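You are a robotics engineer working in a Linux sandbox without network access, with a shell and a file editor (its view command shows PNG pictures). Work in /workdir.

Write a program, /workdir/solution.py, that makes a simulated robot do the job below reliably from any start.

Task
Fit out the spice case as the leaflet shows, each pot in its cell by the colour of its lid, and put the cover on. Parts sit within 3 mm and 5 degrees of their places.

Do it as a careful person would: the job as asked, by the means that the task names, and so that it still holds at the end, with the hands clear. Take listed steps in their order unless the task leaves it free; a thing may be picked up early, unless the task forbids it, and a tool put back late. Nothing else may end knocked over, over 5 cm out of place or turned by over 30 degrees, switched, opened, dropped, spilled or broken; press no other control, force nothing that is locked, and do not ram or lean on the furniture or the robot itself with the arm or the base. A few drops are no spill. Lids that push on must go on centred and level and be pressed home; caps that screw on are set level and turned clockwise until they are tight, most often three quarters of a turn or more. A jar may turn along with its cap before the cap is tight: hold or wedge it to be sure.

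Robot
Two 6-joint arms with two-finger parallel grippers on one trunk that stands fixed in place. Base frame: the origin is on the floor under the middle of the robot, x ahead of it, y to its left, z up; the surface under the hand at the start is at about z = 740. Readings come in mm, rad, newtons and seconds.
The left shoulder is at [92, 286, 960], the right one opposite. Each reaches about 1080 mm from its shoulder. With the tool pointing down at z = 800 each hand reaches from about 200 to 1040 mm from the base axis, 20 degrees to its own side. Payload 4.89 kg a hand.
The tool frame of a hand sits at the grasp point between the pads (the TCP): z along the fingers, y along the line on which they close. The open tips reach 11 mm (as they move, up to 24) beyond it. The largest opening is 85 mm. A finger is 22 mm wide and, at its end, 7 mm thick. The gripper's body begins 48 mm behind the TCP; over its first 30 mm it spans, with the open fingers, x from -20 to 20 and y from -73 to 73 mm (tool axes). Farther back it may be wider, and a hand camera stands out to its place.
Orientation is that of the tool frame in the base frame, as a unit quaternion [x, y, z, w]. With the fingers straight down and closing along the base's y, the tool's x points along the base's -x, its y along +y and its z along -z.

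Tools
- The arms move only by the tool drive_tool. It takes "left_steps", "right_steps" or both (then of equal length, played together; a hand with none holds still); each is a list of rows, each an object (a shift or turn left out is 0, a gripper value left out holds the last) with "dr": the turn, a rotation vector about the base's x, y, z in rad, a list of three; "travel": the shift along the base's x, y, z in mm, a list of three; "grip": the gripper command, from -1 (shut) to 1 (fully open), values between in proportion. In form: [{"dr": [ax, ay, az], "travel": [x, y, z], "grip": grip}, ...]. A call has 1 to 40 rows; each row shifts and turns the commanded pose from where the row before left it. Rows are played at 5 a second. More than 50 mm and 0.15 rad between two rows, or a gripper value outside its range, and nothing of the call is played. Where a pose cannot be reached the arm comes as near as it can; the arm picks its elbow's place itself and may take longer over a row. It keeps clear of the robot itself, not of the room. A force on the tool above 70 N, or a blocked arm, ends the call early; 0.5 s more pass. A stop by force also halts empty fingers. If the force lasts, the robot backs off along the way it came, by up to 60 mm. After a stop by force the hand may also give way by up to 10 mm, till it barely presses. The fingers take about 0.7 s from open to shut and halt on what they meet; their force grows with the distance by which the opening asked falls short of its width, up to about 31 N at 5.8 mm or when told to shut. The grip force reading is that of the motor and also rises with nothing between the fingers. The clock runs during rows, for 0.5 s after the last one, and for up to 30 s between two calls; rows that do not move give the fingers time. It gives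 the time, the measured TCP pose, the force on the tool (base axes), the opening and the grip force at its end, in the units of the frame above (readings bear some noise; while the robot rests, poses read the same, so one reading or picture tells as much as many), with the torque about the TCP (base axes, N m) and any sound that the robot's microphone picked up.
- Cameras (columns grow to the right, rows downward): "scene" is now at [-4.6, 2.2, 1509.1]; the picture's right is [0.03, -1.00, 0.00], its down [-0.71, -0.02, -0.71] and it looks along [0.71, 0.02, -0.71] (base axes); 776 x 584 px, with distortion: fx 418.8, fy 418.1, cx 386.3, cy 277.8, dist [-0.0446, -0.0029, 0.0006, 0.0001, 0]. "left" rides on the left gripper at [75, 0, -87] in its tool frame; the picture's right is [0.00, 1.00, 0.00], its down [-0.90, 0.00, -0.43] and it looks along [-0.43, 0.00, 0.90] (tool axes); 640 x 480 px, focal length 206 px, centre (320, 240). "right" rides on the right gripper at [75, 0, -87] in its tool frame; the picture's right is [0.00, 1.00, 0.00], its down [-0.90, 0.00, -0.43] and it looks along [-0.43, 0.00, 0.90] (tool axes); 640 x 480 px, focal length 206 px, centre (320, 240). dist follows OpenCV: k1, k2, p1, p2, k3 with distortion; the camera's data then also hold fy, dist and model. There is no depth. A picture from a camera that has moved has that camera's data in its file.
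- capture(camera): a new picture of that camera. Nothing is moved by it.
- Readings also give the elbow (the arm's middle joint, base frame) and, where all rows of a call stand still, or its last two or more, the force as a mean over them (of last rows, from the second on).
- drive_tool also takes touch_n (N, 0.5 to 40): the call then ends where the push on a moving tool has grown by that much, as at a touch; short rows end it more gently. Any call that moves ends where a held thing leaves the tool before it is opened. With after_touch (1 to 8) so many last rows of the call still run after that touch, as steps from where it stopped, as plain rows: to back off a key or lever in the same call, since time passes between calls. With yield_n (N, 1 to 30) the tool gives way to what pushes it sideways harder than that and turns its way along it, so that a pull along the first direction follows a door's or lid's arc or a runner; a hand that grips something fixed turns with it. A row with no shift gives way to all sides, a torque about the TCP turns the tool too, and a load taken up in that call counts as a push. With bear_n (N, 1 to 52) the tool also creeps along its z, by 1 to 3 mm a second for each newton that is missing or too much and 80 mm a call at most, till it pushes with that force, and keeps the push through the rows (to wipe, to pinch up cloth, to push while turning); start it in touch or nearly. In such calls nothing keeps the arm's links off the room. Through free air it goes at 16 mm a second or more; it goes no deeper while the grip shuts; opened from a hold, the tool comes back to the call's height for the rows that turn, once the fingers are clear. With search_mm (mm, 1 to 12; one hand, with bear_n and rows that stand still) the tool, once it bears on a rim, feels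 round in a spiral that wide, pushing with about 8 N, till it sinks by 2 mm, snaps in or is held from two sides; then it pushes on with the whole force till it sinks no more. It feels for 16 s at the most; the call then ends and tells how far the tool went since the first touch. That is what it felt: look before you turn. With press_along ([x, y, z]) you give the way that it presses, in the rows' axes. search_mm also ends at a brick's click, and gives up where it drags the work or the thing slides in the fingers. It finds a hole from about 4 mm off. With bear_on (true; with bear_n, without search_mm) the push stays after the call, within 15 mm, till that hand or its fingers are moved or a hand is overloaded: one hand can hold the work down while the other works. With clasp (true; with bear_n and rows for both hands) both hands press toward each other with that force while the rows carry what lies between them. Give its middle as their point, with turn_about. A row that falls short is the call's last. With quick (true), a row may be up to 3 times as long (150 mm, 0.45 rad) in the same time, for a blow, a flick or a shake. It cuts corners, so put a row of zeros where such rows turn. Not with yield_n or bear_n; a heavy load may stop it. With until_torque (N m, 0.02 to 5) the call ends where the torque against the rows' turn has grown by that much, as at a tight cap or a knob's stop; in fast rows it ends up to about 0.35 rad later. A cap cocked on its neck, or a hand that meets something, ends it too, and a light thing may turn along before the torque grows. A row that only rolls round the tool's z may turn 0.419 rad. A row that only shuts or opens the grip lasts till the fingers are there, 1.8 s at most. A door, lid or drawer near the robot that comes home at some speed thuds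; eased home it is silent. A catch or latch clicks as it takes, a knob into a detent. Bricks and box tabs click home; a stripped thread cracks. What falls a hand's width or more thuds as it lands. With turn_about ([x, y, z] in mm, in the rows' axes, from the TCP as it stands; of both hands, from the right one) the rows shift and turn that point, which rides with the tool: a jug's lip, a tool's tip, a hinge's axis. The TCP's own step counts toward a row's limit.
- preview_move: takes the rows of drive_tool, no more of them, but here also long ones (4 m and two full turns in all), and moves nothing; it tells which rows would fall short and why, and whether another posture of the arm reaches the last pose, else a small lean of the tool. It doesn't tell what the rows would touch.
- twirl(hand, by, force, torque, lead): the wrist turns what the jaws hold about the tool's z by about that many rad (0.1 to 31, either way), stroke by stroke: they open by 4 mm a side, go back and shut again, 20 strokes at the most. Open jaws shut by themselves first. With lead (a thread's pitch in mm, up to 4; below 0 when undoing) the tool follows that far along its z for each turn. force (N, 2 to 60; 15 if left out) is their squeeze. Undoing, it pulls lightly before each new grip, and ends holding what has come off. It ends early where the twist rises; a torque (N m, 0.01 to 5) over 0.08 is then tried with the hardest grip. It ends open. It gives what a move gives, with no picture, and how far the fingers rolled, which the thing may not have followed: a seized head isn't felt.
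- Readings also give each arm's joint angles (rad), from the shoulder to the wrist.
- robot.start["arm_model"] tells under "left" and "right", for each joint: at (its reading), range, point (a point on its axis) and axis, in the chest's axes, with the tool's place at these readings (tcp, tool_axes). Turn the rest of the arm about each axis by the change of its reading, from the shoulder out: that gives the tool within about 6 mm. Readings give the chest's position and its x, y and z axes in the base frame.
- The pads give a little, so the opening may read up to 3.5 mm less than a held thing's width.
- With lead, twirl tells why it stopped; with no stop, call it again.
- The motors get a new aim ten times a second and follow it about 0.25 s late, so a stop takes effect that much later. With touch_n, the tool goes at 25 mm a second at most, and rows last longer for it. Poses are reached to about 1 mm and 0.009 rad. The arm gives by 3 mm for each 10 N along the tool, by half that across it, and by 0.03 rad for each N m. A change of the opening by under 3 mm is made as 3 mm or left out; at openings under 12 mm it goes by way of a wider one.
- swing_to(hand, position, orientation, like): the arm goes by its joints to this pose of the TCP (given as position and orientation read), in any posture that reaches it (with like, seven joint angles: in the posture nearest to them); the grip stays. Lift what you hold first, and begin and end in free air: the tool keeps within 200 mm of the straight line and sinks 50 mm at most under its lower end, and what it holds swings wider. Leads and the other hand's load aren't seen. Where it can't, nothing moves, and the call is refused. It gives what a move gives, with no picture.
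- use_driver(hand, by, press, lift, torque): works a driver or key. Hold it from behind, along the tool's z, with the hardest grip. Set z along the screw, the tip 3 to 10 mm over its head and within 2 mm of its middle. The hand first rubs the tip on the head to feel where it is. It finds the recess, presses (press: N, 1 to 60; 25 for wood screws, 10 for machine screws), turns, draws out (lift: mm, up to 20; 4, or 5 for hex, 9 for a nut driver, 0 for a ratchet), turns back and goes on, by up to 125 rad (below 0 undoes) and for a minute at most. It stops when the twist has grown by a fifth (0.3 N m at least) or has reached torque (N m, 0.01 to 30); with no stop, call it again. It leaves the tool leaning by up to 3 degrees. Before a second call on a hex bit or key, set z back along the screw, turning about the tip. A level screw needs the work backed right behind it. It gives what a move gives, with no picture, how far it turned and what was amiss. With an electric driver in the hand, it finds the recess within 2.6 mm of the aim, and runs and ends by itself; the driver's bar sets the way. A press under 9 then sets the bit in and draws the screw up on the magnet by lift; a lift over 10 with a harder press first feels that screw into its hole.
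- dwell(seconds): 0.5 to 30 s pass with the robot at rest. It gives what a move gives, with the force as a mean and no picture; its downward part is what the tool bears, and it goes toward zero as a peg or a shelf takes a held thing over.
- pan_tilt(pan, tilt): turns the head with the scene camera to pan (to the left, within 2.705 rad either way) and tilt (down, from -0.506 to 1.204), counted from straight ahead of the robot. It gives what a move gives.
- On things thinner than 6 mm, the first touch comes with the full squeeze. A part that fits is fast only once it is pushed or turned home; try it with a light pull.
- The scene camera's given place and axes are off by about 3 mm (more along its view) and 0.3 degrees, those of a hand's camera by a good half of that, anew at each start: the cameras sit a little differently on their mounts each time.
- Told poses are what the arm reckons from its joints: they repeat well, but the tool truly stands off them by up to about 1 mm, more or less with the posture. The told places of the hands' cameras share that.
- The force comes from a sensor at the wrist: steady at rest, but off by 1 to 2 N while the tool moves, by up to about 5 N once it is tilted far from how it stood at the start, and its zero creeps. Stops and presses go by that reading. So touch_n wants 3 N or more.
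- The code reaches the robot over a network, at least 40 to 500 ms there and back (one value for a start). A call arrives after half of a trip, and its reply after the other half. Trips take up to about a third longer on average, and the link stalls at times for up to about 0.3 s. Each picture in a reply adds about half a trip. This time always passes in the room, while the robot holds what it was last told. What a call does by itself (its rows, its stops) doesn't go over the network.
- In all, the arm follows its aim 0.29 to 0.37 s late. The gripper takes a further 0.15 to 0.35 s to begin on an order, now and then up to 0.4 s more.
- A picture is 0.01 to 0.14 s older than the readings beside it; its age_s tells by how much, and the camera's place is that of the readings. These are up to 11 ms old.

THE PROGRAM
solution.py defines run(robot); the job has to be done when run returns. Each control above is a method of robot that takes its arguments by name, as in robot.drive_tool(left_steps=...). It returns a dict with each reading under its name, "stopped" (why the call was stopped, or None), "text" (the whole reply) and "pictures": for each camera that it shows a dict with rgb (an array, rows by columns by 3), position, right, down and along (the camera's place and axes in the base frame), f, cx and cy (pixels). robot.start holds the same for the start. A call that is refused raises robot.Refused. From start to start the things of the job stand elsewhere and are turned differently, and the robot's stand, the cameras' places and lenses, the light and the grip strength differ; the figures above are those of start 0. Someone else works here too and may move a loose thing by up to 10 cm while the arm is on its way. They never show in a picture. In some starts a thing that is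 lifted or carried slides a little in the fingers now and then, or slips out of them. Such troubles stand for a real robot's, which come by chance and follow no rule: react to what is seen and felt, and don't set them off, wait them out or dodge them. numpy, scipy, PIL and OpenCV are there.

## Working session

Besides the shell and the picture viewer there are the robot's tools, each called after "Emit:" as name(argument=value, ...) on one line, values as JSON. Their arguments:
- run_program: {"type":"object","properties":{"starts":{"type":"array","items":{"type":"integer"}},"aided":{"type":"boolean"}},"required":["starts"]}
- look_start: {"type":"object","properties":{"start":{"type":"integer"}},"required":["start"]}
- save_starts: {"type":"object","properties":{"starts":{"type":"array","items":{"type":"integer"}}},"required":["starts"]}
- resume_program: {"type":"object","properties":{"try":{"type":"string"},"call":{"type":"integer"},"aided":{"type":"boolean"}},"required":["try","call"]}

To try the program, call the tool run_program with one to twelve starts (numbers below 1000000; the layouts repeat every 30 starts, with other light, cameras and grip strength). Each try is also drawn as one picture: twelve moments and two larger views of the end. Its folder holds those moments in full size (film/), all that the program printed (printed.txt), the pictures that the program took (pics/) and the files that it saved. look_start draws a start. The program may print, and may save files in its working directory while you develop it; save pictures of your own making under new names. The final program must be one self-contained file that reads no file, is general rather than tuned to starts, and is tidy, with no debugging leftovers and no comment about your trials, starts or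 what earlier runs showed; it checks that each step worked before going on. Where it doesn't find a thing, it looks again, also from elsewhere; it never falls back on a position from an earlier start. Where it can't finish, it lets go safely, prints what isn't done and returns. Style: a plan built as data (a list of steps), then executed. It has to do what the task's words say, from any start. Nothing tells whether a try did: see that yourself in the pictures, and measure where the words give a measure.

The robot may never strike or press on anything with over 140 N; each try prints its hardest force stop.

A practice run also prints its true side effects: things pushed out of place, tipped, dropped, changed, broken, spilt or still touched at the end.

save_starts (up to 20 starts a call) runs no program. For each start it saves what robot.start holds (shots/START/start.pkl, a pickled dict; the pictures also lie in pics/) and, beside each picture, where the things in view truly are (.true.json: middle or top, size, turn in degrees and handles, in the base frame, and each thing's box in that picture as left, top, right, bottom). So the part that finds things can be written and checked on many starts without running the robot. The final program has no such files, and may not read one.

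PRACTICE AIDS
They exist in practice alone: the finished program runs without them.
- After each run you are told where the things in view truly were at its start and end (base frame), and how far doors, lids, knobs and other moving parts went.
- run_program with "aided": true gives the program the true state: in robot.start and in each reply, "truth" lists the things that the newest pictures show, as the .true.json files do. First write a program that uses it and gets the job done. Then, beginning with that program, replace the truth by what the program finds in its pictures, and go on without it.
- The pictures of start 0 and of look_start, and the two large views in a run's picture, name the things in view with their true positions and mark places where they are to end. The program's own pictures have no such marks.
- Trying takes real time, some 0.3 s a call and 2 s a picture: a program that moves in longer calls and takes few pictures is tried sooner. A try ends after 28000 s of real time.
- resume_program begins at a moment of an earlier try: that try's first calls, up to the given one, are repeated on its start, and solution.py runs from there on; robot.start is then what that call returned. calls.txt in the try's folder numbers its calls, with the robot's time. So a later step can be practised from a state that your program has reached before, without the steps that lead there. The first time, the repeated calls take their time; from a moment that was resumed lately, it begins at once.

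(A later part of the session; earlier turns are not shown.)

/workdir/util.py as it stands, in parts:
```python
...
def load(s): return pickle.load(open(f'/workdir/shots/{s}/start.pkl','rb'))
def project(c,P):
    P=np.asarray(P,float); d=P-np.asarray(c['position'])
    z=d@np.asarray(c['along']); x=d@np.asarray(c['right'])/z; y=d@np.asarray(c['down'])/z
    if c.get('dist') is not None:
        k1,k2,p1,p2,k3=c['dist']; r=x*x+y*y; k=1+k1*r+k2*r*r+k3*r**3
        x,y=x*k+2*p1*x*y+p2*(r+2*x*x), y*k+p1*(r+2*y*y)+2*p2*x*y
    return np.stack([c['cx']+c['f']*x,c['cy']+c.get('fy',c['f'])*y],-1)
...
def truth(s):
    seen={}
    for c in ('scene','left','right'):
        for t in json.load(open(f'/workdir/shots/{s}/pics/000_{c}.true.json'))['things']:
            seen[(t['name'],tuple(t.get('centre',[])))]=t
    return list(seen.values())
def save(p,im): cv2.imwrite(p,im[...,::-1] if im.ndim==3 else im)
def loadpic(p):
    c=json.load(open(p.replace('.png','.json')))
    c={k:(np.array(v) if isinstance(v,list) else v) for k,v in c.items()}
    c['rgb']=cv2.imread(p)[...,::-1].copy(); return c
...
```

View /tmp/a.png

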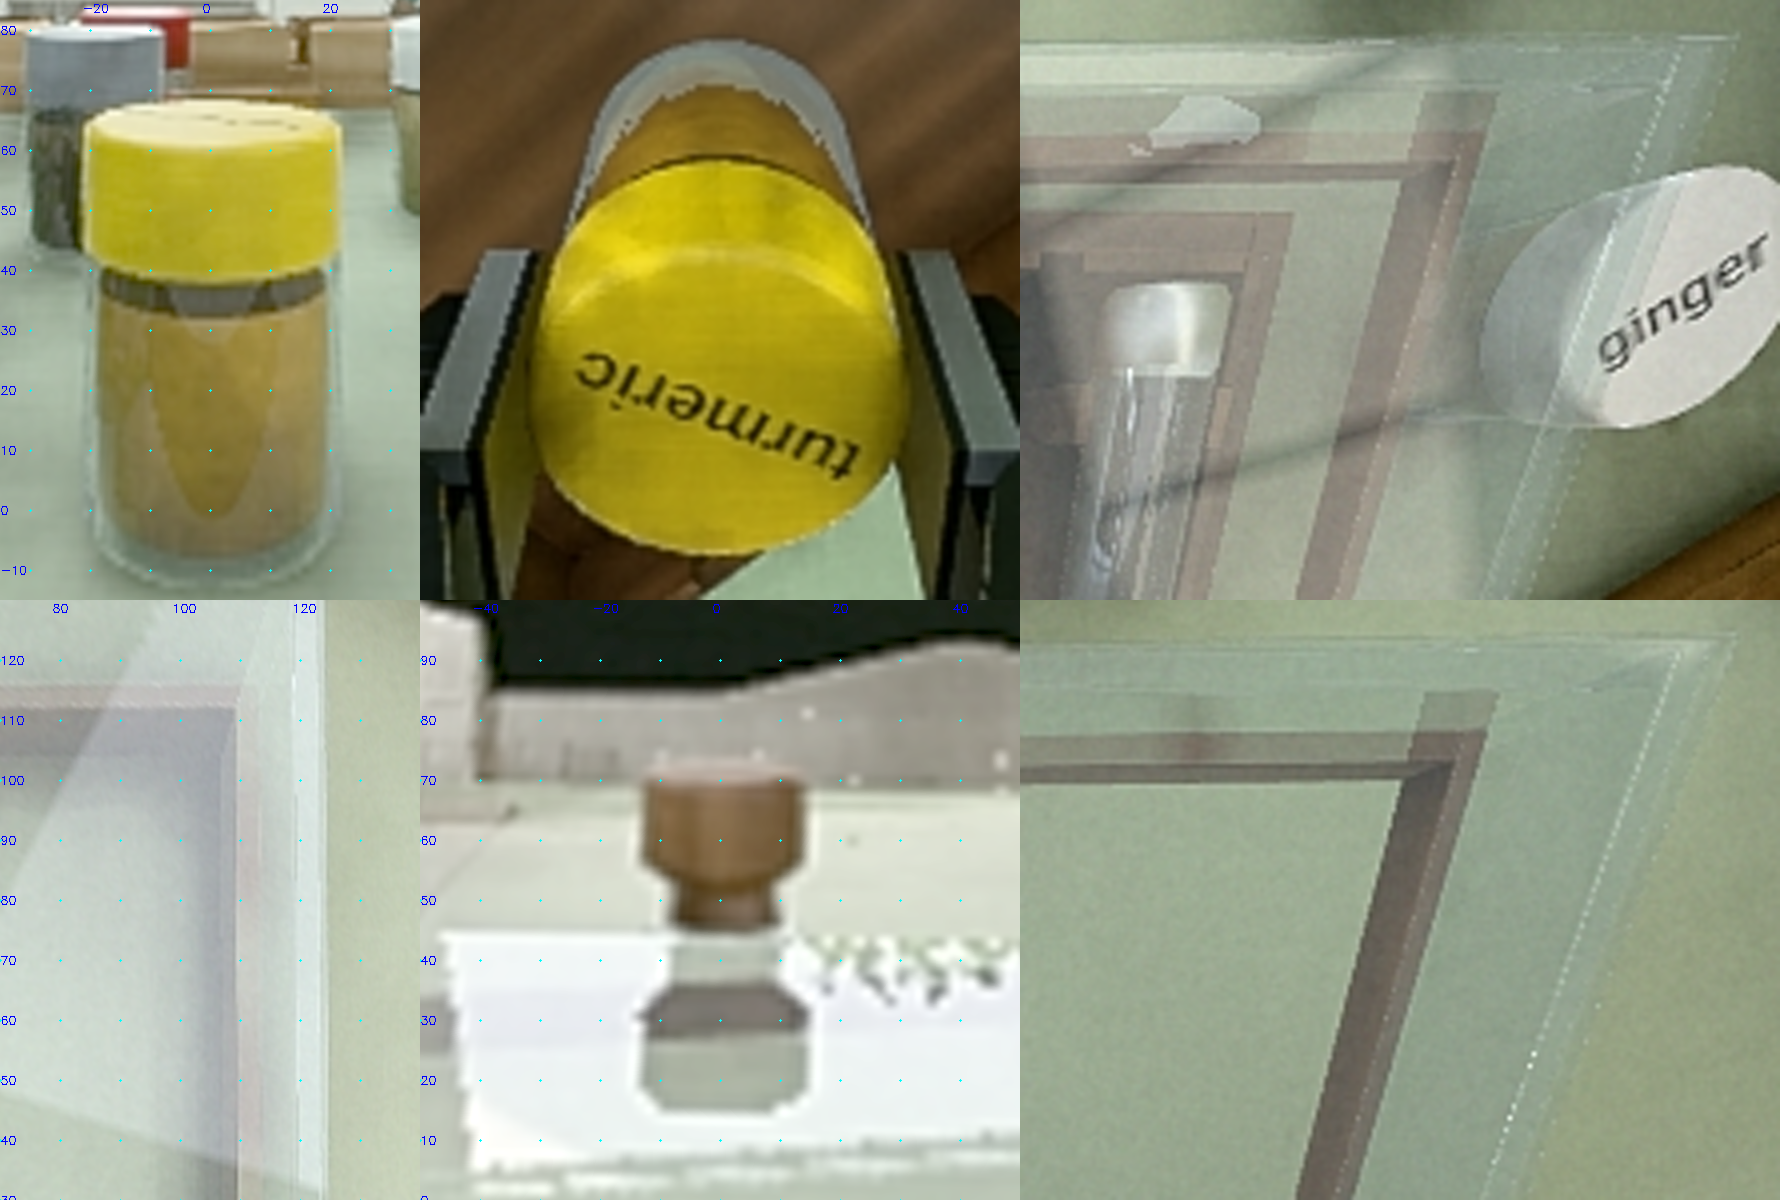

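```bash
mkdir -p /workdir/src; cd /workdir; cat > src/1_parts.py <<'E'
"""Fit out the spice case: dividers, pots by lid colour, vanilla tube, cover.

Every part has a small solid model.  Parts are found by matching that model in the pictures,
and are measured again in the hand, together with the case, before they are felt into place.
Lengths are in mm, angles in degrees, poses are 4 x 4 matrices in the base frame.
"""
from dataclasses import dataclass, field
from itertools import product

import cv2
import numpy as np
from numpy.linalg import inv, norm
from scipy.spatial.transform import Rotation


# ---------------------------------------------------------------- geometry

def pose(x=0.0, y=0.0, z=0.0, yaw=0.0, pitch=0.0, roll=0.0):
    matrix = np.eye(4)
    matrix[:3, :3] = Rotation.from_euler("ZYX", [yaw, pitch, roll], degrees=True).as_matrix()
    matrix[:3, 3] = x, y, z
    return matrix


def apply(matrix, points):
    return np.asarray(points, float) @ matrix[:3, :3].T + matrix[:3, 3]


def shifted(matrix, x=0.0, y=0.0, z=0.0):
    moved = matrix.copy()
    moved[:3, 3] += x, y, z
    return moved


def nudge(step, pivot=(0, 0, 0)):
    """The motion given by three shifts and a rotation vector (rad) about a pivot."""
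    matrix = np.eye(4)
    matrix[:3, :3] = Rotation.from_rotvec(step[3:6]).as_matrix()
    matrix[:3, 3] = step[:3] + np.asarray(pivot) - matrix[:3, :3] @ pivot
    return matrix


def wrap(angle, period=360.0):
    return (angle + period / 2) % period - period / 2


def yaw_of(matrix):
    return np.degrees(np.arctan2(matrix[1, 0], matrix[0, 0]))


def slant_of(matrix):
    return np.degrees(np.arccos(np.clip(matrix[2, 2], -1, 1)))


def turn_between(start, end):
    return Rotation.from_matrix(end[:3, :3] @ start[:3, :3].T).as_rotvec()


def apart(one, other):
    """The level distance between two poses."""
    return norm(one[:2, 3] - other[:2, 3])


def unit(vectors):
    return vectors / np.maximum(norm(vectors, axis=-1, keepdims=True), 1e-9)


def ramp(value, low, high):
    return np.clip((value - low) / (high - low), 0, 1)


class Solid:
    """A box or, with an axis, the cylinder inscribed in that box."""

    def __init__(self, x, y, z, axis=None):
        low, high = np.sort(np.array([x, y, z], float)).T
        self.middle, self.half, self.axis = (low + high) / 2, (high - low) / 2, axis
        self.across = [i for i in range(3) if i != axis]

    def entry(self, eye, rays, grow=0.0):
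        """The multiple of each ray at which it enters the solid; infinite where it misses."""
        start, half = eye - self.middle, self.half + grow
        rays = np.where(np.abs(rays) < 1e-9, 1e-9, rays)
        first, second = (-half - start) / rays, (half - start) / rays
        near, far = np.minimum(first, second).max(1), np.maximum(first, second).min(1)
        if self.axis is not None:
            origin, flat, radius = start[self.across], rays[:, self.across], half[self.across[0]]
            a, b = (flat ** 2).sum(1), flat @ origin
            root = np.sqrt(np.maximum(b * b - a * (origin @ origin - radius ** 2), 0))
            near, far = np.maximum(near, (-b - root) / a), np.minimum(far, (-b + root) / a)
        return np.where((near < far) & (far > 0), near, np.inf)

    def distance(self, points):
        """How far points lie outside the solid; negative inside."""
        beyond = np.abs(points - self.middle) - self.half
        if self.axis is not None:
            radial = norm((points - self.middle)[..., self.across], axis=-1)
            beyond = np.stack([radial - self.half[self.across[0]], beyond[..., self.axis]], -1)
        return norm(np.maximum(beyond, 0), axis=-1) + np.minimum(beyond.max(-1), 0)

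    def edges(self, eye, spacing, top_only):
        """Rows of point, tangent and outward direction along the outline as seen from the eye."""
        axes, runs = np.eye(3), []

        def line(offset, along, outward):
            count = max(3, int(2 * self.half[along] / spacing))
            steps = np.linspace(-1, 1, count + 2)[1:-1, None] * self.half[along]
            points = self.middle + offset + steps * axes[along]
            runs.append(np.hstack(np.broadcast_arrays(points, axes[along], outward)))

        if self.axis is None:
            for (i, j), a, b in product(((0, 1), (0, 2), (1, 2)), (-1, 1), (-1, 1)):
                one, other = a * axes[i], b * axes[j]
                offset = (one + other) * self.half
                sight = eye - self.middle - offset
                if top_only and other[2] > 0 and sight[2] > 0:
                    line(offset, 3 - i - j, one)
                elif not top_only and (sight @ one > 0) != (sight @ other > 0):
                    line(offset, 3 - i - j, one + other)
            return np.vstack(runs + [np.empty((0, 9))])

        (u, v), radius = axes[self.across], self.half[self.across[0]]
        angles = np.arange(0, 2 * np.pi, spacing / radius)[:, None]
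        radial = np.cos(angles) * u + np.sin(angles) * v
        for cap in (axes[self.axis], -axes[self.axis]):
            points = self.middle + cap * self.half + radius * radial
            rim = np.hstack([points, np.cross(cap, radial), radial + cap])
            runs.append(rim[((eye - points) @ cap > 0) != (((eye - points) * radial).sum(1) > 0)])
        sight = (eye - self.middle)[self.across]
        if norm(sight) > 1.5 * radius:
            for side in (-1, 1):
                angle = np.arctan2(sight[1], sight[0]) + side * np.arccos(radius / norm(sight))
                outward = np.cos(angle) * u + np.sin(angle) * v
                line(radius * outward, self.axis, outward)
        return np.vstack(runs)


def block(length, width, z, x=0.0, y=0.0):
    return Solid((x - length / 2, x + length / 2), (y - width / 2, y + width / 2), z)


def disc(radius, z):
    return Solid((-radius, radius), (-radius, radius), z, axis=2)


def walls(length, width, thickness, z):
    return [wall for side in (-0.5, 0.5) for wall in (
        block(length, thickness, z, y=side * (width - thickness)),
        block(thickness, width, z, x=side * (length - thickness)))]


def between_slots(half, slots):
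    """The stretches of a board of this half length that its 9 mm slots leave standing."""
    ends = [-half] + [slot + side for slot in sorted(slots) for side in (-4.5, 4.5)] + [half]
    return list(zip(ends[::2], ends[1::2]))


# ---------------------------------------------------------------- colours
# All of these take pictures whose channels are divided by those of the table top.

def redness(rgb):
    return (rgb[..., 0] - rgb[..., 1]) / (rgb[..., 0] + 0.15)


def dark_wood(rgb):
    return ramp(redness(rgb), 0.08, 0.18) * ramp(rgb[..., 0], 1.1, 0.85)


def light_wood(rgb):
    yellowish = ramp(rgb[..., 2] - rgb[..., 1], 0.12, 0.04)
    return ramp(redness(rgb), 0.07, 0.15) * ramp(rgb[..., 0], 0.7, 1.45) * yellowish


def bare_table(rgb):
    tint = np.abs(rgb[..., ::2] / (rgb[..., 1:2] + 1e-3) - 1).max(-1)
    return ramp(tint, 0.14, 0.08) * ramp(rgb[..., 1], 0.4, 0.55)


def silver(rgb):
    neutral = np.minimum(rgb[..., 0], rgb[..., 2]) / (rgb[..., 1] + 1e-3) - 1
    return ramp(neutral, 0.02, 0.08) * ramp(rgb[..., 1], 0.55, 0.9)


def vanilla(rgb):
    return ramp(rgb[..., 1], 0.9, 0.55) * ramp(rgb[..., 2] - rgb[..., 1], -0.06, 0.02)


def dark_tone(rgb):
    return rgb[..., 0] - 2 * rgb[..., 1]


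def light_tone(rgb):
    return 2 * rgb[..., 0] - rgb[..., 1]


def silver_tone(rgb):
    return 2 * rgb[..., 2] + rgb[..., 0] - 2.7 * rgb[..., 1]


def behind_glass(rgb):
    return ramp(dark_tone(rgb), -1.2, -0.6)


LID_COLOURS = {
    "red": (1.13, 0.30, 0.25), "orange": (1.45, 0.75, 0.36), "yellow": (1.47, 1.15, 0.32),
    "green": (0.45, 0.79, 0.50), "teal": (0.37, 0.81, 0.97), "blue": (0.28, 0.52, 1.13),
    "purple": (0.66, 0.40, 0.98), "pink": (1.45, 0.86, 1.18), "brown": (0.74, 0.46, 0.33),
    "black": (0.27, 0.25, 0.30), "grey": (0.83, 0.77, 0.93), "white": (1.45, 1.30, 1.50),
}


def lid_mismatch(rgb, colour):
    """How unlike a lid's colour a pixel is, in standard deviations; shade and glare count little."""
    mean = np.array(LID_COLOURS[colour])
    spread = ((0.04 + 0.1 * mean.std()) ** 2 * np.eye(3) + 0.16 ** 2 * np.outer(mean, mean)
              + 0.08 ** 2)
    whiten = np.linalg.cholesky(inv(spread))
    return norm((rgb - mean.astype(np.float32)) @ whiten.astype(np.float32), axis=-1)


# ---------------------------------------------------------------- the parts
# A part's frame lies in the middle of its foot, with x along its length and z up.

TABLE = 740.0
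FLOOR, RIM, LINER = 8.0, 36.0, 44.0           # heights of the case's floor, outer wall and liner
LONG_SLOTS, SHORT_SLOTS = (47.5, -5.5, -58.5), (-53.0, 0.0, 53.0)
CELL_ROWS, CELL_COLUMNS = (74.0, 21.0, -32.0), (-79.5, -26.5, 26.5, 79.5)
TUBE_ROW, CRADLE = -79.5, 38.0


@dataclass(eq=False)
class Patch:
    """An area that stands out from its surroundings, seen in a level plane at some height."""
    likeness: object
    solids: list
    height: float


@dataclass(eq=False)
class Shape:
    kind: str
    solids: list                # what is opaque and in the way
    outline: list               # the solids whose edges are measured
    tone: object                # falls on crossing those edges outward
    patches: list               # what it is first found by
    period: float               # the turn after which it looks the same; 0 if it is round
    top_only: bool = False
    spacing: float = 3.0


def case_shape():
    outer = walls(228, 217, 8, (0, RIM))
    liner = [block(212, 4, (0, LINER), y=-98.5)]
    liner += [Solid(x, (96.5, 100.5), (0, LINER)) for x in between_slots(106, SHORT_SLOTS)]
    liner += [Solid((102 * side, 106 * side), y, (0, LINER))
              for side in (-1, 1) for y in between_slots(100.5, LONG_SLOTS)]
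    solids = outer + liner + [block(228, 217, (0, FLOOR))]
    rim = Patch(dark_wood, walls(228, 217, 12, (0, RIM)), RIM + 2)
    return Shape("case", solids, outer + liner, dark_tone, [rim], 180)


def long_divider_shape():
    teeth = [Solid(x, (-4, 4), (0, 36)) for x in between_slots(105.5, SHORT_SLOTS)]
    return Shape("long divider", teeth + [block(211, 8, (0, 18))], teeth, light_tone,
                 [Patch(light_wood, teeth, 36)], 180, top_only=True, spacing=2)


def short_divider_shape():
    board = [block(162.5, 8, (0, 36))]
    return Shape("short divider", board, board, light_tone, [Patch(light_wood, board, 36)], 180,
                 top_only=True, spacing=2)


def pot_shape(colour):
    lid = [disc(20.8, (46, 65.6))]
    top = Patch(lambda rgb: ramp(lid_mismatch(rgb, colour), 3.5, 1.5), lid, 65)
    return Shape("pot", lid + [disc(19, (0, 46))], lid,
                 lambda rgb: -0.08 * lid_mismatch(rgb, colour), [top], 0, spacing=1.5)


def tube_shape():
    def stretch(x, radius=12):
        return Solid(x, (-radius, radius), (12 - radius, 12 + radius), axis=0)

    caps = [stretch((-97, -82)), stretch((82, 97))]
    patches = [Patch(silver, caps, 12), Patch(vanilla, [stretch((-80, 80), 9)], 12)]
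    return Shape("tube", [stretch((-97, 97))], caps, silver_tone, patches, 180, spacing=1.5)


def cover_shape():
    frame, knob = walls(222, 211, 4, (0, 12)), [disc(13.6, (57, 73.5))]
    patches = [Patch(behind_glass, frame, 6), Patch(dark_wood, knob, 70)]
    return Shape("cover", frame + knob + [disc(9, (48, 57))], frame + knob, dark_tone, patches, 180)


@dataclass(eq=False)
class Thing:
    name: str
    shape: Shape
    pose: np.ndarray = None     # None while its place is not known
    fitted: bool = False        # it sits in the case

    def entry(self, eye, rays, grow=0.0, solids=None):
        local, rays = apply(inv(self.pose), eye), rays @ self.pose[:3, :3]
        return np.min([solid.entry(local, rays, grow) for solid in solids or self.shape.solids], 0)

    def distance(self, points):
        local = apply(inv(self.pose), points)
        return np.min([solid.distance(local) for solid in self.shape.solids], 0)


E
cat > src/2_vision.py <<'E'
# ---------------------------------------------------------------- seeing

# How far a pose may give in a fit: mm along, then rad about, the thing's own axes.
ON_TABLE = (30, 30, 0.5, 1e-4, 1e-4, 0.2)
MOUNT_PLAY = (1.5, 1.5, 2.5, 0.003, 0.003, 0.003)

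# The right half of the gripper in its own camera's picture, at openings of 8 and 85 mm.
GRIPPER_SHUT = np.array([(0, 368), (14, 368), (12, 305), (5, 290), (5, 248), (26, 248), (42, 290),
                         (84, 294), (300, 440), (300, 480), (0, 480)])
GRIPPER_OPEN = np.array([(0, 364), (76, 364), (84, 335), (66, 290), (68, 260), (96, 260),
                         (146, 316), (208, 322), (320, 440), (320, 480), (0, 480)])


class View:
    """A picture, evened out by the colour of the table, with the camera that took it."""

    def __init__(self, picture, mount=None, opening=None):
        self.told = np.eye(4)
        self.told[:3] = np.array([picture[k] for k in ("right", "down", "along", "position")]).T
        self.mount = np.zeros(6) if mount is None else mount
        self.focal = np.array([picture["f"], picture.get("fy", picture["f"])])
        self.centre = np.array([picture["cx"], picture["cy"]])
        self.distortion = picture.get("dist")
        rgb = np.asarray(picture["rgb"], np.float32)
        self.clear = np.ones(rgb.shape[:2], np.float32)
        if opening is not None:
            share = (opening - 8) / 77
            half = GRIPPER_SHUT + (GRIPPER_OPEN - GRIPPER_SHUT) * (share, share ** 3)
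            for side in (-1, 1):
                cv2.fillPoly(self.clear, [np.int32(half * (side, 1) + (self.centre[0], 0))], 0)
        pixels = rgb[self.clear > 0][::5] + 1
        green = 1 - (pixels[:, 0] + pixels[:, 2]) / (2 * pixels[:, 1])
        table = pixels[(green > 0.08) & (green < 0.24) & (pixels[:, 1] > 70)
                       & (pixels[:, 0] < 1.06 * pixels[:, 1])]
        self.rgb = rgb / np.median(table if len(table) > 200 else pixels, 0)

    @property
    def camera(self):
        return self.told @ nudge(self.mount)

    @property
    def eye(self):
        return self.camera[:3, 3]

    def project(self, points):
        local = apply(inv(self.camera), points)
        flat = np.clip(local[..., :2] / np.maximum(local[..., 2:], 1e-3), -1.8, 1.8)
        if self.distortion is not None:
            k1, k2, p1, p2, k3 = self.distortion
            r2 = np.minimum((flat ** 2).sum(-1, keepdims=True), 2.0)
            skew = 2 * (flat @ np.array([p2, p1]))[..., None]
            flat = flat * (1 + k1 * r2 + k2 * r2 ** 2 + k3 * r2 ** 3 + skew) + r2 * (p2, p1)
        return flat * self.focal + self.centre

    @staticmethod
    def sample(image, pixels):
        return cv2.remap(image, np.float32(pixels), None, cv2.INTER_LINEAR)

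    def shows(self, points):
        return self.sample(self.clear, self.project(points)[None])[0] > 0.99

    def colours(self, points):
        return self.sample(self.rgb, self.project(points)[None])[0]

    def level(self, grid, z):
        """The picture thrown onto a level plane, and where that plane is in sight."""
        pixels = self.project(np.dstack([grid, np.full(grid.shape[:2], z)]))
        return self.sample(self.rgb, pixels), np.float32(self.sample(self.clear, pixels) > 0.99)


def square_grid(centre, half, step):
    line = np.arange(-int(half / step), int(half / step) + 1) * step
    return np.dstack(np.meshgrid(line + centre[0], line + centre[1]))


def stencils(patch, half, step):
    """Masks of a patch and of a band round it."""
    grid = square_grid((0, 0), half, step)
    gap = np.min([solid.distance(np.dstack([grid, np.full(grid.shape[:2], solid.middle[2])]))
                  for solid in patch.solids], 0)
    return np.float32(ramp(gap, step / 2, -step / 2)), np.float32((gap > 1) & (gap < 8))


def search(view, shape, z, centre, radius, yaws=None, step=1.5, count=1):
    """The poses at height z near a centre where a shape's patches stand out best, with scores."""
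    half = 10 + max(norm(np.abs(solid.middle[:2]) + solid.half[:2]) for solid in shape.solids)
    grid = square_grid(centre, radius + half, step)
    layers = []
    for patch in shape.patches:
        rgb, seen = view.level(grid, z + patch.height)
        layers.append((np.float32(patch.likeness(rgb)) * seen, seen, stencils(patch, half, step)))
    margin = int(half / step)
    inner = grid[margin:-margin, margin:-margin]
    best, best_yaw = np.full(inner.shape[:2], -1.0), np.zeros(inner.shape[:2])
    for yaw in np.arange(0, shape.period or 1, 2.0) if yaws is None else yaws:
        turn, score = cv2.getRotationMatrix2D((margin, margin), -float(yaw), 1), 0
        for likeness, seen, masks in layers:
            for sign, mask in zip((1, -1), masks):
                mask = cv2.warpAffine(mask, turn, mask.shape) / mask.sum()
                share = np.maximum(cv2.matchTemplate(seen, mask, cv2.TM_CCORR), 0.7)
                score = score + sign * cv2.matchTemplate(likeness, mask, cv2.TM_CCORR) / share
        best_yaw[score > best] = yaw
        best = np.maximum(best, score)
    best[norm(inner - np.asarray(centre)[:2], axis=-1) > radius] = -1
    found = []
    for _ in range(count):
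        peak = np.unravel_index(best.argmax(), best.shape)
        place = pose(*inner[peak], z, best_yaw[peak])
        found.append((best[peak] / len(layers), place))
        local = np.abs((inner - inner[peak]) @ place[:2, :2])
        best[(local[..., 0] < 0.7 * half) & (local[..., 1] < 20)] = -1
    return found


def visible_edges(view, thing, others):
    """Points on a thing's outline that the camera can see, with their tangents and normals."""
    shape, eye, turn = thing.shape, view.eye, thing.pose[:3, :3].T
    local_eye = apply(inv(thing.pose), eye)
    rows = np.vstack([s.edges(local_eye, shape.spacing, shape.top_only) for s in shape.outline])
    points, tangents = apply(thing.pose, rows[:, :3]), rows[:, 3:6] @ turn
    if not len(points):
        return points, points, points
    rays = points - eye
    normals = unit(np.cross(rays, tangents))
    normals *= np.sign((normals * (rows[:, 6:] @ turn)).sum(1))[:, None]
    beside = rays + normals * norm(rays, axis=1, keepdims=True) / view.focal[0]
    keep = view.shows(points) & view.shows(points + 4 * (beside - rays))
    keep &= thing.entry(eye, rays, -0.3) > 1
    if not shape.top_only:
        for ray in (0.8 * rays + 0.2 * beside, 2 * beside - rays):
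            keep &= np.isinf(thing.entry(eye, ray, solids=shape.outline))
        if shape.kind == "case":
            keep &= np.isinf(thing.entry(eye, beside))
    for other in others:
        if other is not thing and other.pose is not None and keep.any():
            keep[keep] = other.entry(eye, rays[keep], 1.5) > 0.98
    return points[keep], tangents[keep], normals[keep]


def measure_edges(view, thing, others, reach):
    """For each outline point: the pixels that a mm of its motion makes across the edge, the
    pixels by which the pictured edge lies outside it, and how distinct that edge is."""
    points, tangents, normals = visible_edges(view, thing, others)
    if not len(points):
        return points, points, np.zeros(0), np.zeros(0)
    pixels = view.project(points)
    along = unit(view.project(points + 0.1 * tangents) - pixels)
    across = along[:, ::-1] * (1, -1)
    gain = ((view.project(points + 0.1 * normals) - pixels) * across).sum(1) / 0.1
    across *= np.sign(gain)[:, None]
    steps = np.arange(-reach - 1.5, reach + 1.6, 0.5)
    lines = pixels[:, None] + steps[:, None] * across[:, None]
    rgb = np.mean([view.sample(view.rgb, lines + k * along[:, None]) for k in (-1, 0, 1)], 0)
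    tone = thing.shape.tone(rgb)
    fall = (tone[:, :-4] + tone[:, 1:-3] - tone[:, 3:-1] - tone[:, 4:]) / 2
    before, here, after, steps = fall[:, :-2], fall[:, 1:-1], fall[:, 2:], steps[3:-3]
    peaks = np.where((here >= before) & (here > after), np.maximum(here, 0), 0)
    pick = np.arange(len(points)), (peaks * np.exp(-0.7 * (steps / reach) ** 2)).argmax(1)
    bend = np.minimum((before + after - 2 * here)[pick], -1e-6)
    offsets = steps[pick[1]] + 0.5 * np.clip((before - after)[pick] / (2 * bend), -0.5, 0.5)
    return points, normals * np.abs(gain)[:, None], offsets, ramp(peaks[pick], 0.03, 0.1)


def motion_rows(frame, pivot, points, gains):
    """How edges move in the picture with shifts along, and turns about, a frame's axes."""
    levers = np.cross(points - apply(frame, pivot), gains)
    return np.hstack([gains @ frame[:3, :3], levers @ frame[:3, :3]])


def fit(views, thing, others=(), play=ON_TABLE, reaches=(5, 3, 2, 2), pivot=(0, 0, 0),
        calibrate=False):
    """Move a thing's pose till its outline lies on the pictured edges; with calibrate, the mount
    that the views share moves too.  Returns the share of the outline that is borne out."""
    start, mount = thing.pose, views[0].mount
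    state = np.concatenate([np.zeros(6), mount, [0]])     # pose, mount, widening by blur
    spread = np.concatenate([play, MOUNT_PLAY, [0.15]])
    free = np.array([True] * 6 + [calibrate] * 6 + [True])
    support = 0.0
    for reach in reaches:
        rows, offsets, distinct = [], [], []
        for view in views:
            points, gains, offset, weight = measure_edges(view, thing, others, reach)
            rows.append(np.hstack([motion_rows(thing.pose, pivot, points, gains),
                                   -motion_rows(view.camera, (0, 0, 0), points, gains),
                                   np.ones((len(points), 1))]))
            offsets.append(offset)
            distinct.append(weight)
        rows = (np.vstack(rows) * spread)[:, free]
        offsets, distinct = np.concatenate(offsets), np.concatenate(distinct)
        if len(offsets) < 20:
            return 0.0
        misses = offsets
        for scale in (reach, reach / 2, reach / 4, reach / 4):
            weighted = rows.T * (0.7 * distinct / (1 + (misses / scale) ** 2))
            step = np.linalg.solve(weighted @ rows + np.eye(free.sum()),
                                   weighted @ offsets - (state / spread)[free])
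            misses = offsets - rows @ step
        state[free] += step * spread[free]
        thing.pose = start @ nudge(state[:6], pivot)
        mount[:] = state[6:12]
        support = np.mean(distinct * (np.abs(misses) < 1.0))
    return support


E
cat >> util.py <<'E'
def lib():
    import types,glob,sys
    m=types.ModuleType('sol'); sys.modules['sol']=m
    src=''.join(open(f).read() for f in sorted(glob.glob('/workdir/src/*.py')))
    open('/tmp/sol.py','w').write(src)
    exec(compile(src,'/tmp/sol.py','exec'),m.__dict__); return m
def draw(S,view,things,k=2,others=None,label=False):
    im=cv2.resize(np.clip(view.rgb*np.array([140,155,130]),0,255).astype(np.uint8),None,fx=k,fy=k,interpolation=cv2.INTER_CUBIC)
    for t in things:
        if t.pose is None: continue
        P,_,_=S.visible_edges(view,t,things if others is None else others)
        for p in (view.project(P)+0.5)*k-0.5:
            cv2.circle(im,(int(round(p[0])),int(round(p[1]))),0 if k<3 else 1,(255,0,255) if t.shape.kind!='pot' else (0,255,255),-1)
        if label and len(P): cv2.putText(im,t.name[:6],tuple(int(a) for a in view.project(P).mean(0)*k),0,0.35,(255,255,255),1)
    return im
E
cat > t1.py <<'E'
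from util import *
S=lib(); np.set_printoptions(precision=2,suppress=True,linewidth=200)
L=lambda r,n:loadpic(f'runs/{r}/pics/'+n+'.png')
A='002_start1'
for rim in (34,35,36,37,38):
    S.RIM=rim
    m=np.zeros(6); vs=[S.View(L(A,n+'_right'),m,85) for n in ('008','010','013','016','026','029','020')]
    case=S.Thing('case',S.case_shape(),S.pose(676,-155,740,-86))
    sup=S.fit(vs,case,calibrate=True,reaches=(6,4,3,2,2,2))
    res=[S.measure_edges(v,case,[],2)[2] for v in vs]
    print(rim,round(sup,3),case.pose[:3,3],S.yaw_of(case.pose).round(2),m[:3],m[3:]*1000,np.array([np.median(r) for r in res]),np.array([np.median(abs(r-np.median(r))) for r in res]))
    if rim==36:
        save('/tmp/a.png',np.vstack([np.hstack([draw(S,vs[i],[case])[:700,200:1200] for i in p]) for p in ((1,2),(4,0))]))
        p=case.pose.copy()
        for v in vs:
            case.pose=p.copy(); s=S.fit([v],case); print('   ',s.round(2),case.pose[:3,3],S.yaw_of(case.pose).round(2))
E
python3 t1.py
```

```text
34 0.913 [ 675.97 -155.29  740.04] -85.67 [-0.44  0.63  0.98] [-4.06  0.6   0.15] [-0.11 -0.    0.05  0.3   0.17  0.33  0.05] [0.13 0.19 0.2  0.14 0.16 0.06 0.09]
35 0.977 [ 676.01 -155.32  740.  ] -85.69 [0.01 1.   0.31] [-3.74 -1.17 -0.55] [-0.19 -0.06 -0.16  0.11 -0.02 -0.16 -0.07] [0.16 0.13 0.26 0.1  0.12 0.07 0.08]
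36 0.981 [ 675.99 -155.32  739.93] -85.72 [ 0.25  1.46 -0.3 ] [-2.69 -2.24 -0.47] [-0.25 -0.22 -0.27 -0.03 -0.35 -0.55 -0.38] [0.24 0.11 0.15 0.08 0.1  0.06 0.09]
    1.0 [ 675.85 -155.62  739.42] -85.75
    1.0 [ 676.06 -155.37  739.73] -85.71
    1.0 [ 675.88 -155.31  739.66] -85.72
    0.91 [ 676.01 -155.31  739.88] -85.73
    1.0 [ 675.98 -154.47  739.43] -85.72
    1.0 [ 676.87 -155.26  739.93] -85.61
    0.95 [ 676.49 -154.61  739.93] -85.62
37 0.969 [ 675.99 -155.3   739.86] -85.76 [ 0.61  1.98 -0.99] [-1.34 -3.65 -0.7 ] [-0.12 -0.24 -0.21 -0.13 -0.53 -0.96 -0.58] [0.38 0.14 0.29 0.11 0.12 0.09 0.11]
38 0.792 [ 676.   -155.29  739.82] -85.77 [ 1.03  2.39 -1.91] [-1.34 -5.2  -1.66] [-0.02 -0.15 -0.08 -0.11 -0.9  -1.64 -0.87] [0.45 0.15 0.4  0.13 0.27 0.13 0.19]
```

View /tmp/a.png

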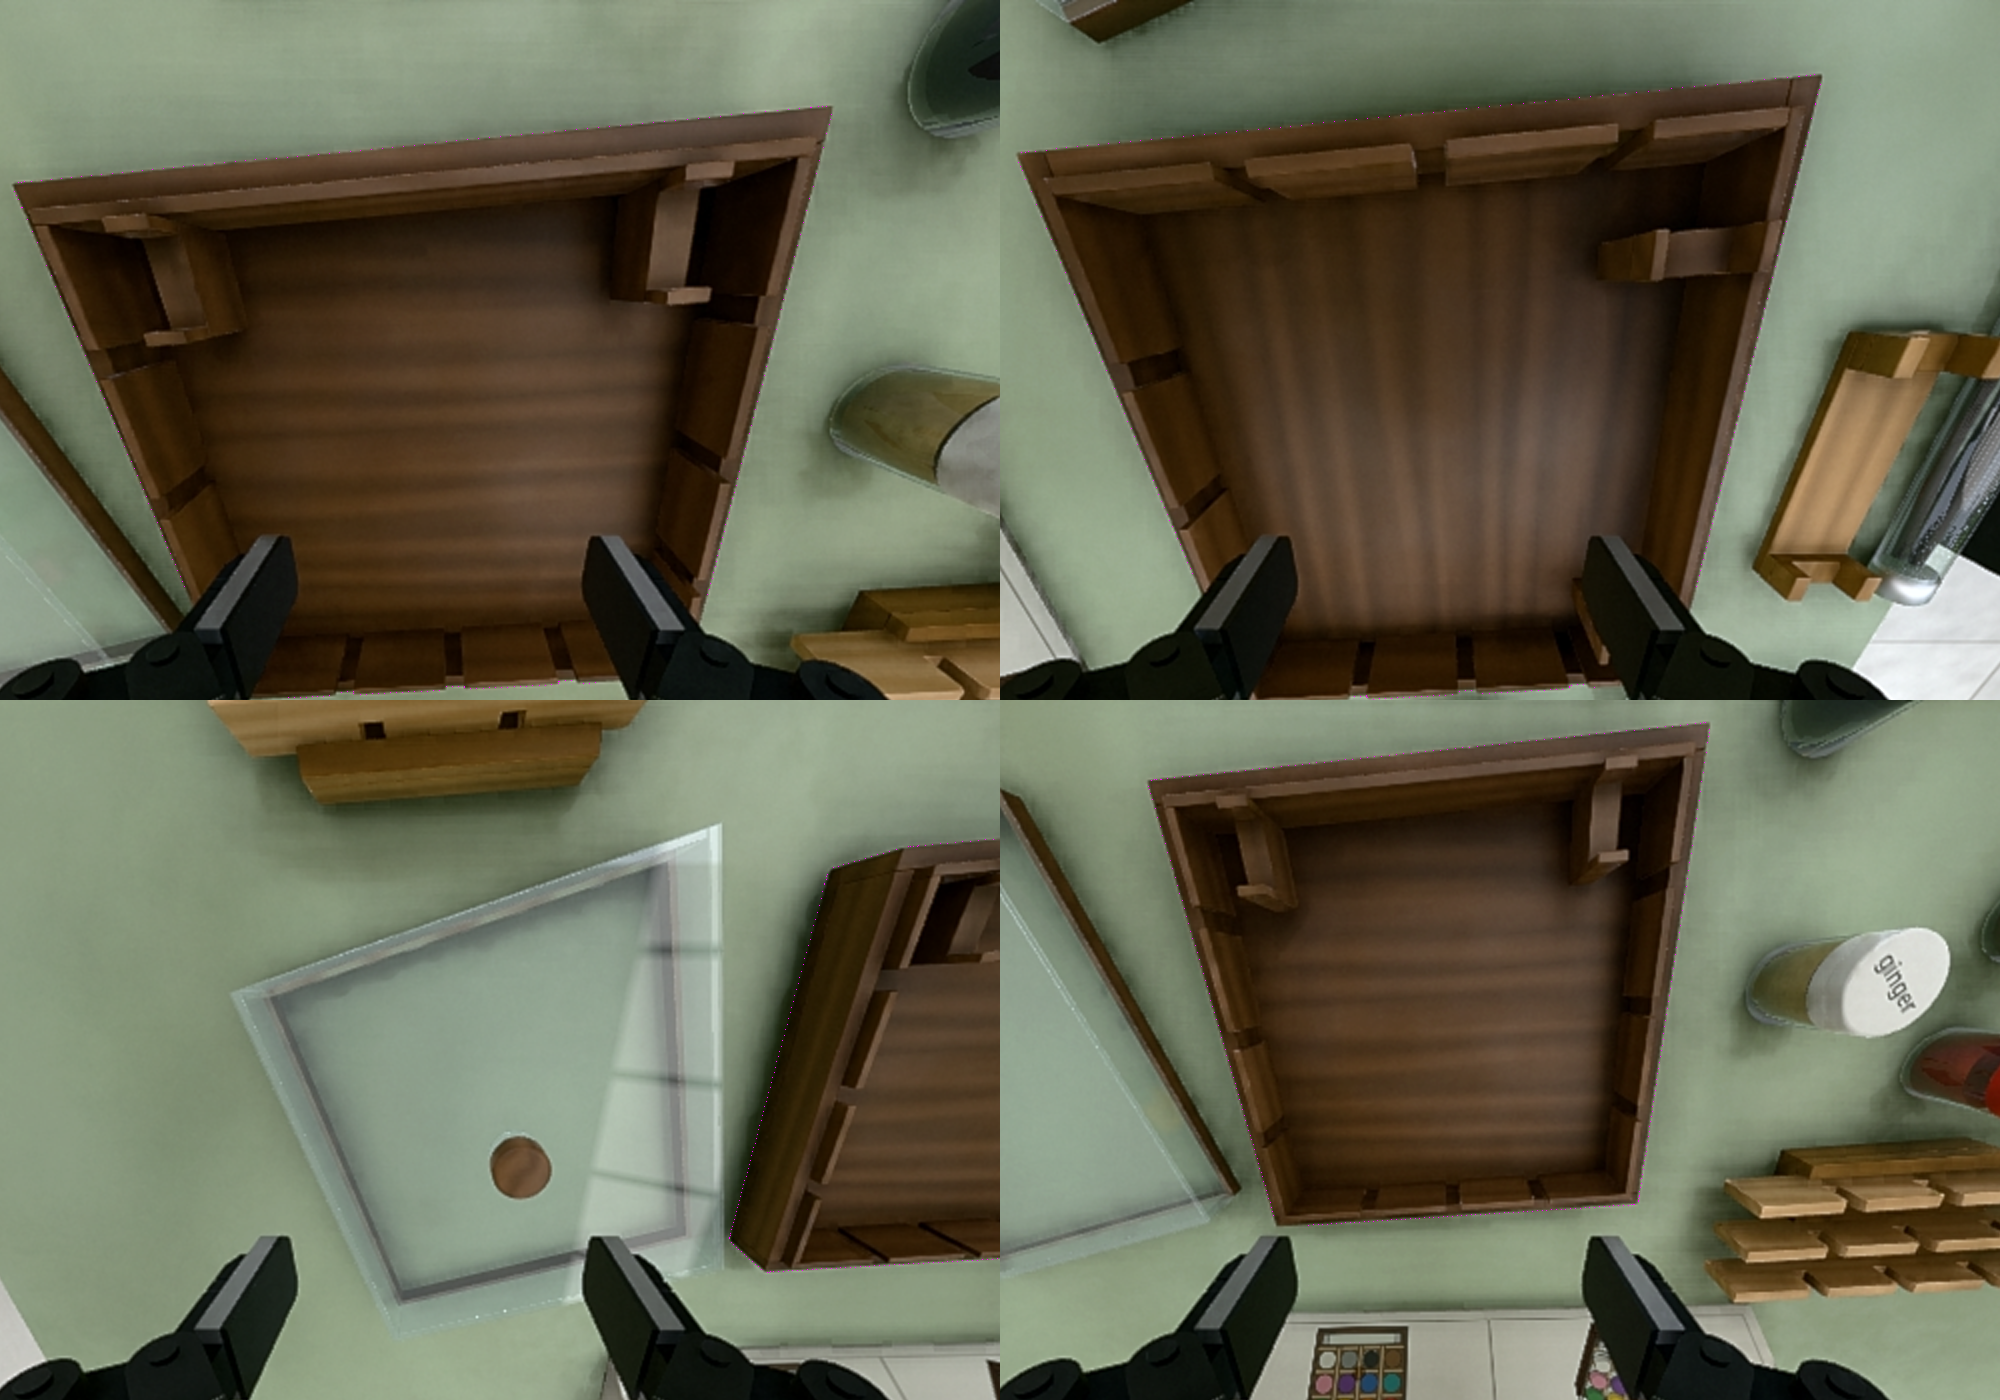

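```bash
cd /workdir; cat > t2.py <<'E'
from util import *
import time
S=lib(); np.set_printoptions(precision=2,suppress=True,linewidth=200)
L=lambda r,n:loadpic(f'runs/{r}/pics/'+n+'.png')
A='002_start1'
m=np.zeros(6); vs=[S.View(L(A,n+'_right'),m,85) for n in ('008','010','013','016')]
case=S.Thing('case',S.case_shape(),S.pose(676,-155,740,-86))
S.fit(vs,case,calibrate=True,reaches=(6,4,3,2,2,2))
from scipy.signal import find_peaks
def prof(v,f,lo,hi,thr=0.012):
    t=np.arange(lo,hi,0.1); g=np.mean([v.colours(S.apply(case.pose,[f(a,o) for a in t]))[:,1] for o in (-1,0,1)],0)
    d=g[6:]-g[:-6]; pk,_=find_peaks(abs(d),height=0.035,distance=15); print([(round(t[i+3].item(),1),round(d[i].item(),2)) for i in pk])
prof(vs[2],lambda a,o:(104+o,a,44),-70,70); prof(vs[3],lambda a,o:(-104+o,a,44),-70,70)
prof(vs[2],lambda a,o:(-102,a,25+o),-70,70); prof(vs[3],lambda a,o:(102,a,25+o),-70,70); prof(vs[1],lambda a,o:(a,96.5,25+o),-70,70)
prof(vs[1],lambda a,o:(a,-65+o,52),-100,100); prof(vs[1],lambda a,o:(-76+o,a,52),-110,-50)
prof(vs[1],lambda a,o:(o*10,a,44),-110,-90)
shapes=[S.case_shape(),S.long_divider_shape(),S.short_divider_shape(),S.tube_shape(),S.cover_shape()]
names=dict(paprika='red',saffron='orange',turmeric='yellow',cardamom='green',fennel='teal',juniper='blue',sumac='purple',mace='pink',clove='brown')
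ims=[]
for s in range(20):
    t0=time.time(); v=S.View(load(s)['pictures']['scene']); T=truth(s); things=[]; out=[]
    for sh,z,n in zip(shapes,(740,758,758,750,740),(1,3,3,1,1)):
        r=S.search(v,sh,z,(680,-20),620,step=3,count=n+1,yaws=np.arange(0,180,3.))
        for sc,p in r[:n]:
            things.append(S.Thing(sh.kind,sh,p))
            e=[np.hypot(*(p[:2,3]-t['centre'][:2])) for t in T if sh.kind in t['name']]
            out.append(f"{sh.kind[:2]} {sc:.2f}"+(f" e{min(e):.0f}" if e else ''))
        out.append(f'({r[n][0]:.2f})')
    for c in S.LID_COLOURS:
        sh=S.pot_shape(c); r=S.search(v,sh,740,(680,-20),680,step=3,count=2)
        things.append(S.Thing(c,sh,r[0][1]))
        if r[0][0]-r[1][0]<0.2: out.append(f'{c} {r[0][0]:.2f}/{r[1][0]:.2f}')
    print(s,round(time.time()-t0,1),' '.join(out))
    u=v.project(np.array(T[0]['centre'])).astype(int)
    ims.append(draw(S,v,things,1,[],True)[u[1]-100:u[1]+120,max(0,u[0]-270):max(0,u[0]-270)+490])
save('/tmp/a.png',np.vstack([np.hstack(ims[i*4:i*4+4]) for i in range(5)]))
E
python3 t2.py
```

```text
[(-63.3, -0.17), (-54.1, 0.24), (-10.3, -0.1), (-1.4, 0.22), (43.2, -0.16), (52.1, 0.08)]
[(-63.5, -0.22), (-54.3, 0.24), (-10.0, -0.16), (-1.0, 0.15), (42.9, -0.28), (52.1, 0.4)]
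[(-53.6, 0.06), (-0.5, 0.05), (43.3, -0.05)]
[(-63.3, -0.04), (-54.2, 0.04), (-10.3, -0.06), (-1.1, 0.05), (42.5, -0.04)]
[(-57.4, -0.04), (-48.0, 0.08), (-4.3, -0.1), (5.3, 0.04), (48.7, -0.07), (57.5, 0.05)]
[(-96.7, -0.26), (-81.1, 0.33), (-69.3, -0.33), (69.5, 0.1), (81.4, -0.22), (96.1, 0.12), (99.4, -0.07)]
[(-104.5, -0.42), (-98.7, 0.07), (-95.6, 0.19), (-92.5, -0.24), (-90.6, -0.31), (-67.3, 0.41), (-63.2, -0.34)]
[(-106.5, -0.22), (-103.1, -0.04), (-100.5, 0.18), (-96.8, -0.19), (-94.6, -0.05), (-91.7, -0.09)]
0 4.5 ca 0.34 e3 (0.28) lo 0.43 e532 lo 0.37 e544 lo 0.36 e6 (0.35) sh 0.65 e2 sh 0.52 e3 sh 0.51 e1 (0.43) tu 0.61 (0.31) co 0.38 (0.34) brown 0.57/0.56 black 0.52/0.49 grey 0.60/0.41 white 0.68/0.61
1 4.1 ca 0.33 e4 (0.32) lo 0.50 e4 lo 0.49 e5 lo 0.44 e5 (0.40) sh 0.57 e7 sh 0.53 e3 sh 0.51 e8 (0.47) tu 0.55 (0.34) co 0.38 (0.35) brown 0.61/0.61 black 0.55/0.49 grey 0.47/0.46 white 0.57/0.50
2 4.2 ca 0.34 e10 (0.30) lo 0.49 e14 lo 0.44 e571 lo 0.44 e548 (0.42) sh 0.62 e11 sh 0.62 e12 sh 0.52 e7 (0.45) tu 0.63 (0.32) co 0.38 (0.36) brown 0.60/0.59 black 0.52/0.46 grey 0.56/0.50 white 0.60/0.57
3 4.2 ca 0.34 e6 (0.32) lo 0.54 e7 lo 0.54 e5 lo 0.46 e3 (0.43) sh 0.62 e4 sh 0.51 e648 sh 0.50 e4 (0.49) tu 0.64 (0.32) co 0.32 (0.31) orange 0.34/0.33 brown 0.71/0.63 black 0.53/0.45 grey 0.46/0.41 white 0.69/0.60
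4 4.1 ca 0.36 e268 (0.27) lo 0.36 e8 lo 0.35 e9 lo 0.34 e631 (0.33) sh 0.45 e11 sh 0.45 e11 sh 0.39 e10 (0.33) tu 0.56 (0.29) co 0.32 (0.31) red 0.50/0.35 brown 0.56/0.55 black 0.51/0.39 grey 0.68/0.49 white 0.65/0.50
5 4.2 ca 0.30 e42 (0.28) lo 0.40 e8 lo 0.30 e670 lo 0.26 e110 (0.26) sh 0.45 e9 sh 0.39 e10 sh 0.35 e674 (0.30) tu 0.63 (0.32) co 0.29 (0.28) red 0.61/0.42 brown 0.63/0.59 black 0.53/0.42 grey 0.57/0.39 white 0.58/0.39
6 4.3 ca 0.33 e3 (0.33) lo 0.35 e578 lo 0.33 e642 lo 0.29 e587 (0.28) sh 0.47 e4 sh 0.46 e5 sh 0.43 e6 (0.31) tu 0.54 (0.30) co 0.30 (0.30) red 0.22/0.11 brown 0.66/0.60 black 0.48/0.41 grey 0.53/0.43
7 4.2 ca 0.29 e13 (0.28) lo 0.44 e10 lo 0.36 e12 lo 0.36 e11 (0.33) sh 0.47 e11 sh 0.46 e11 sh 0.44 e9 (0.38) tu 0.47 (0.34) co 0.38 (0.34) teal 0.52/0.51 brown 0.72/0.61 black 0.55/0.50 grey 0.61/0.51 white 0.70/0.61
8 4.1 ca 0.32 e41 (0.32) lo 0.43 e577 lo 0.42 e12 lo 0.41 e12 (0.38) sh 0.61 e6 sh 0.54 e7 sh 0.52 e7 (0.37) tu 0.47 (0.34) co 0.35 (0.33) brown 0.72/0.68 black 0.71/0.61 grey 0.52/0.50 white 0.56/0.54
9 4.4 ca 0.36 e3 (0.35) lo 0.52 e6 lo 0.48 e7 lo 0.39 e4 (0.39) sh 0.52 e2 sh 0.51 e2 sh 0.46 e660 (0.45) tu 0.65 (0.36) co 0.40 (0.38) red 0.35/0.22 brown 0.66/0.65 black 0.58/0.42 grey 0.63/0.54 white 0.71/0.71
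10 4.2 ca 0.25 e307 (0.25) lo 0.54 e7 lo 0.45 e9 lo 0.45 e13 (0.38) sh 0.55 e8 sh 0.51 e5 sh 0.50 e8 (0.50) tu 0.54 (0.35) co 0.38 (0.37) brown 0.71/0.64 black 0.60/0.53 grey 0.45/0.43 white 0.46/0.43
11 4.1 ca 0.32 e7 (0.31) lo 0.49 e6 lo 0.47 e5 lo 0.45 e628 (0.44) sh 0.64 e11 sh 0.64 e13 sh 0.46 e13 (0.44) tu 0.53 (0.32) co 0.39 (0.32) brown 0.65/0.63 black 0.41/0.36 white 0.70/0.62
12 4.3 ca 0.37 e16 (0.19) lo 0.56 e9 lo 0.53 e10 lo 0.50 e8 (0.34) sh 0.51 e664 sh 0.48 e13 sh 0.48 e8 (0.46) tu 0.60 (0.38) co 0.38 (0.33) brown 0.62/0.60 black 0.46/0.45 grey 0.52/0.48 white 0.61/0.60
13 4.3 ca 0.32 e20 (0.32) lo 0.38 e10 lo 0.35 e644 lo 0.33 e693 (0.29) sh 0.47 e18 sh 0.43 e9 sh 0.40 e11 (0.37) tu 0.55 (0.38) co 0.37 (0.35) brown 0.66/0.61 black 0.52/0.49 grey 0.58/0.45 white 0.59/0.53
14 4.5 ca 0.32 e3 (0.30) lo 0.41 e1 lo 0.41 e0 lo 0.36 e600 (0.32) sh 0.52 e3 sh 0.48 e5 sh 0.44 e1 (0.41) tu 0.57 (0.33) co 0.39 (0.33) brown 0.73/0.66 black 0.58/0.46 grey 0.55/0.42 white 0.54/0.51
15 4.3 ca 0.33 e9 (0.33) lo 0.40 e14 lo 0.39 e644 lo 0.35 e12 (0.34) sh 0.57 e7 sh 0.51 e9 sh 0.43 e6 (0.42) tu 0.57 (0.34) co 0.34 (0.32) teal 0.45/0.36 brown 0.57/0.54 black 0.51/0.47 grey 0.67/0.48 white 0.66/0.58
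16 4.2 ca 0.31 e6 (0.28) lo 0.55 e7 lo 0.51 e5 lo 0.43 e548 (0.41) sh 0.61 e2 sh 0.59 e2 sh 0.50 e6 (0.50) tu 0.38 (0.25) co 0.28 (0.28) teal 0.39/0.23 blue 0.27/0.08 purple 0.27/0.10 pink 0.07/0.06 brown 0.59/0.58 black 0.45/0.43 grey 0.26/0.17 white 0.27/0.24
17 4.2 ca 0.32 e8 (0.32) lo 0.35 e593 lo 0.34 e532 lo 0.32 e5 (0.32) sh 0.50 e10 sh 0.50 e12 sh 0.42 e14 (0.31) tu 0.58 (0.33) co 0.38 (0.34) brown 0.68/0.61 black 0.62/0.50 grey 0.46/0.43
18 4.2 ca 0.35 e4 (0.33) lo 0.39 e4 lo 0.37 e680 lo 0.36 e5 (0.34) sh 0.52 e3 sh 0.47 e8 sh 0.38 e4 (0.34) tu 0.59 (0.33) co 0.39 (0.33) brown 0.67/0.66 black 0.55/0.49 grey 0.56/0.48 white 0.61/0.46
19 4.3 ca 0.31 e25 (0.29) lo 0.43 e570 lo 0.40 e11 lo 0.39 e498 (0.37) sh 0.59 e7 sh 0.53 e13 sh 0.53 e4 (0.40) tu 0.57 (0.34) co 0.37 (0.36) teal 0.52/0.34 brown 0.72/0.57 black 0.50/0.47 grey 0.56/0.49 white 0.66/0.49
```

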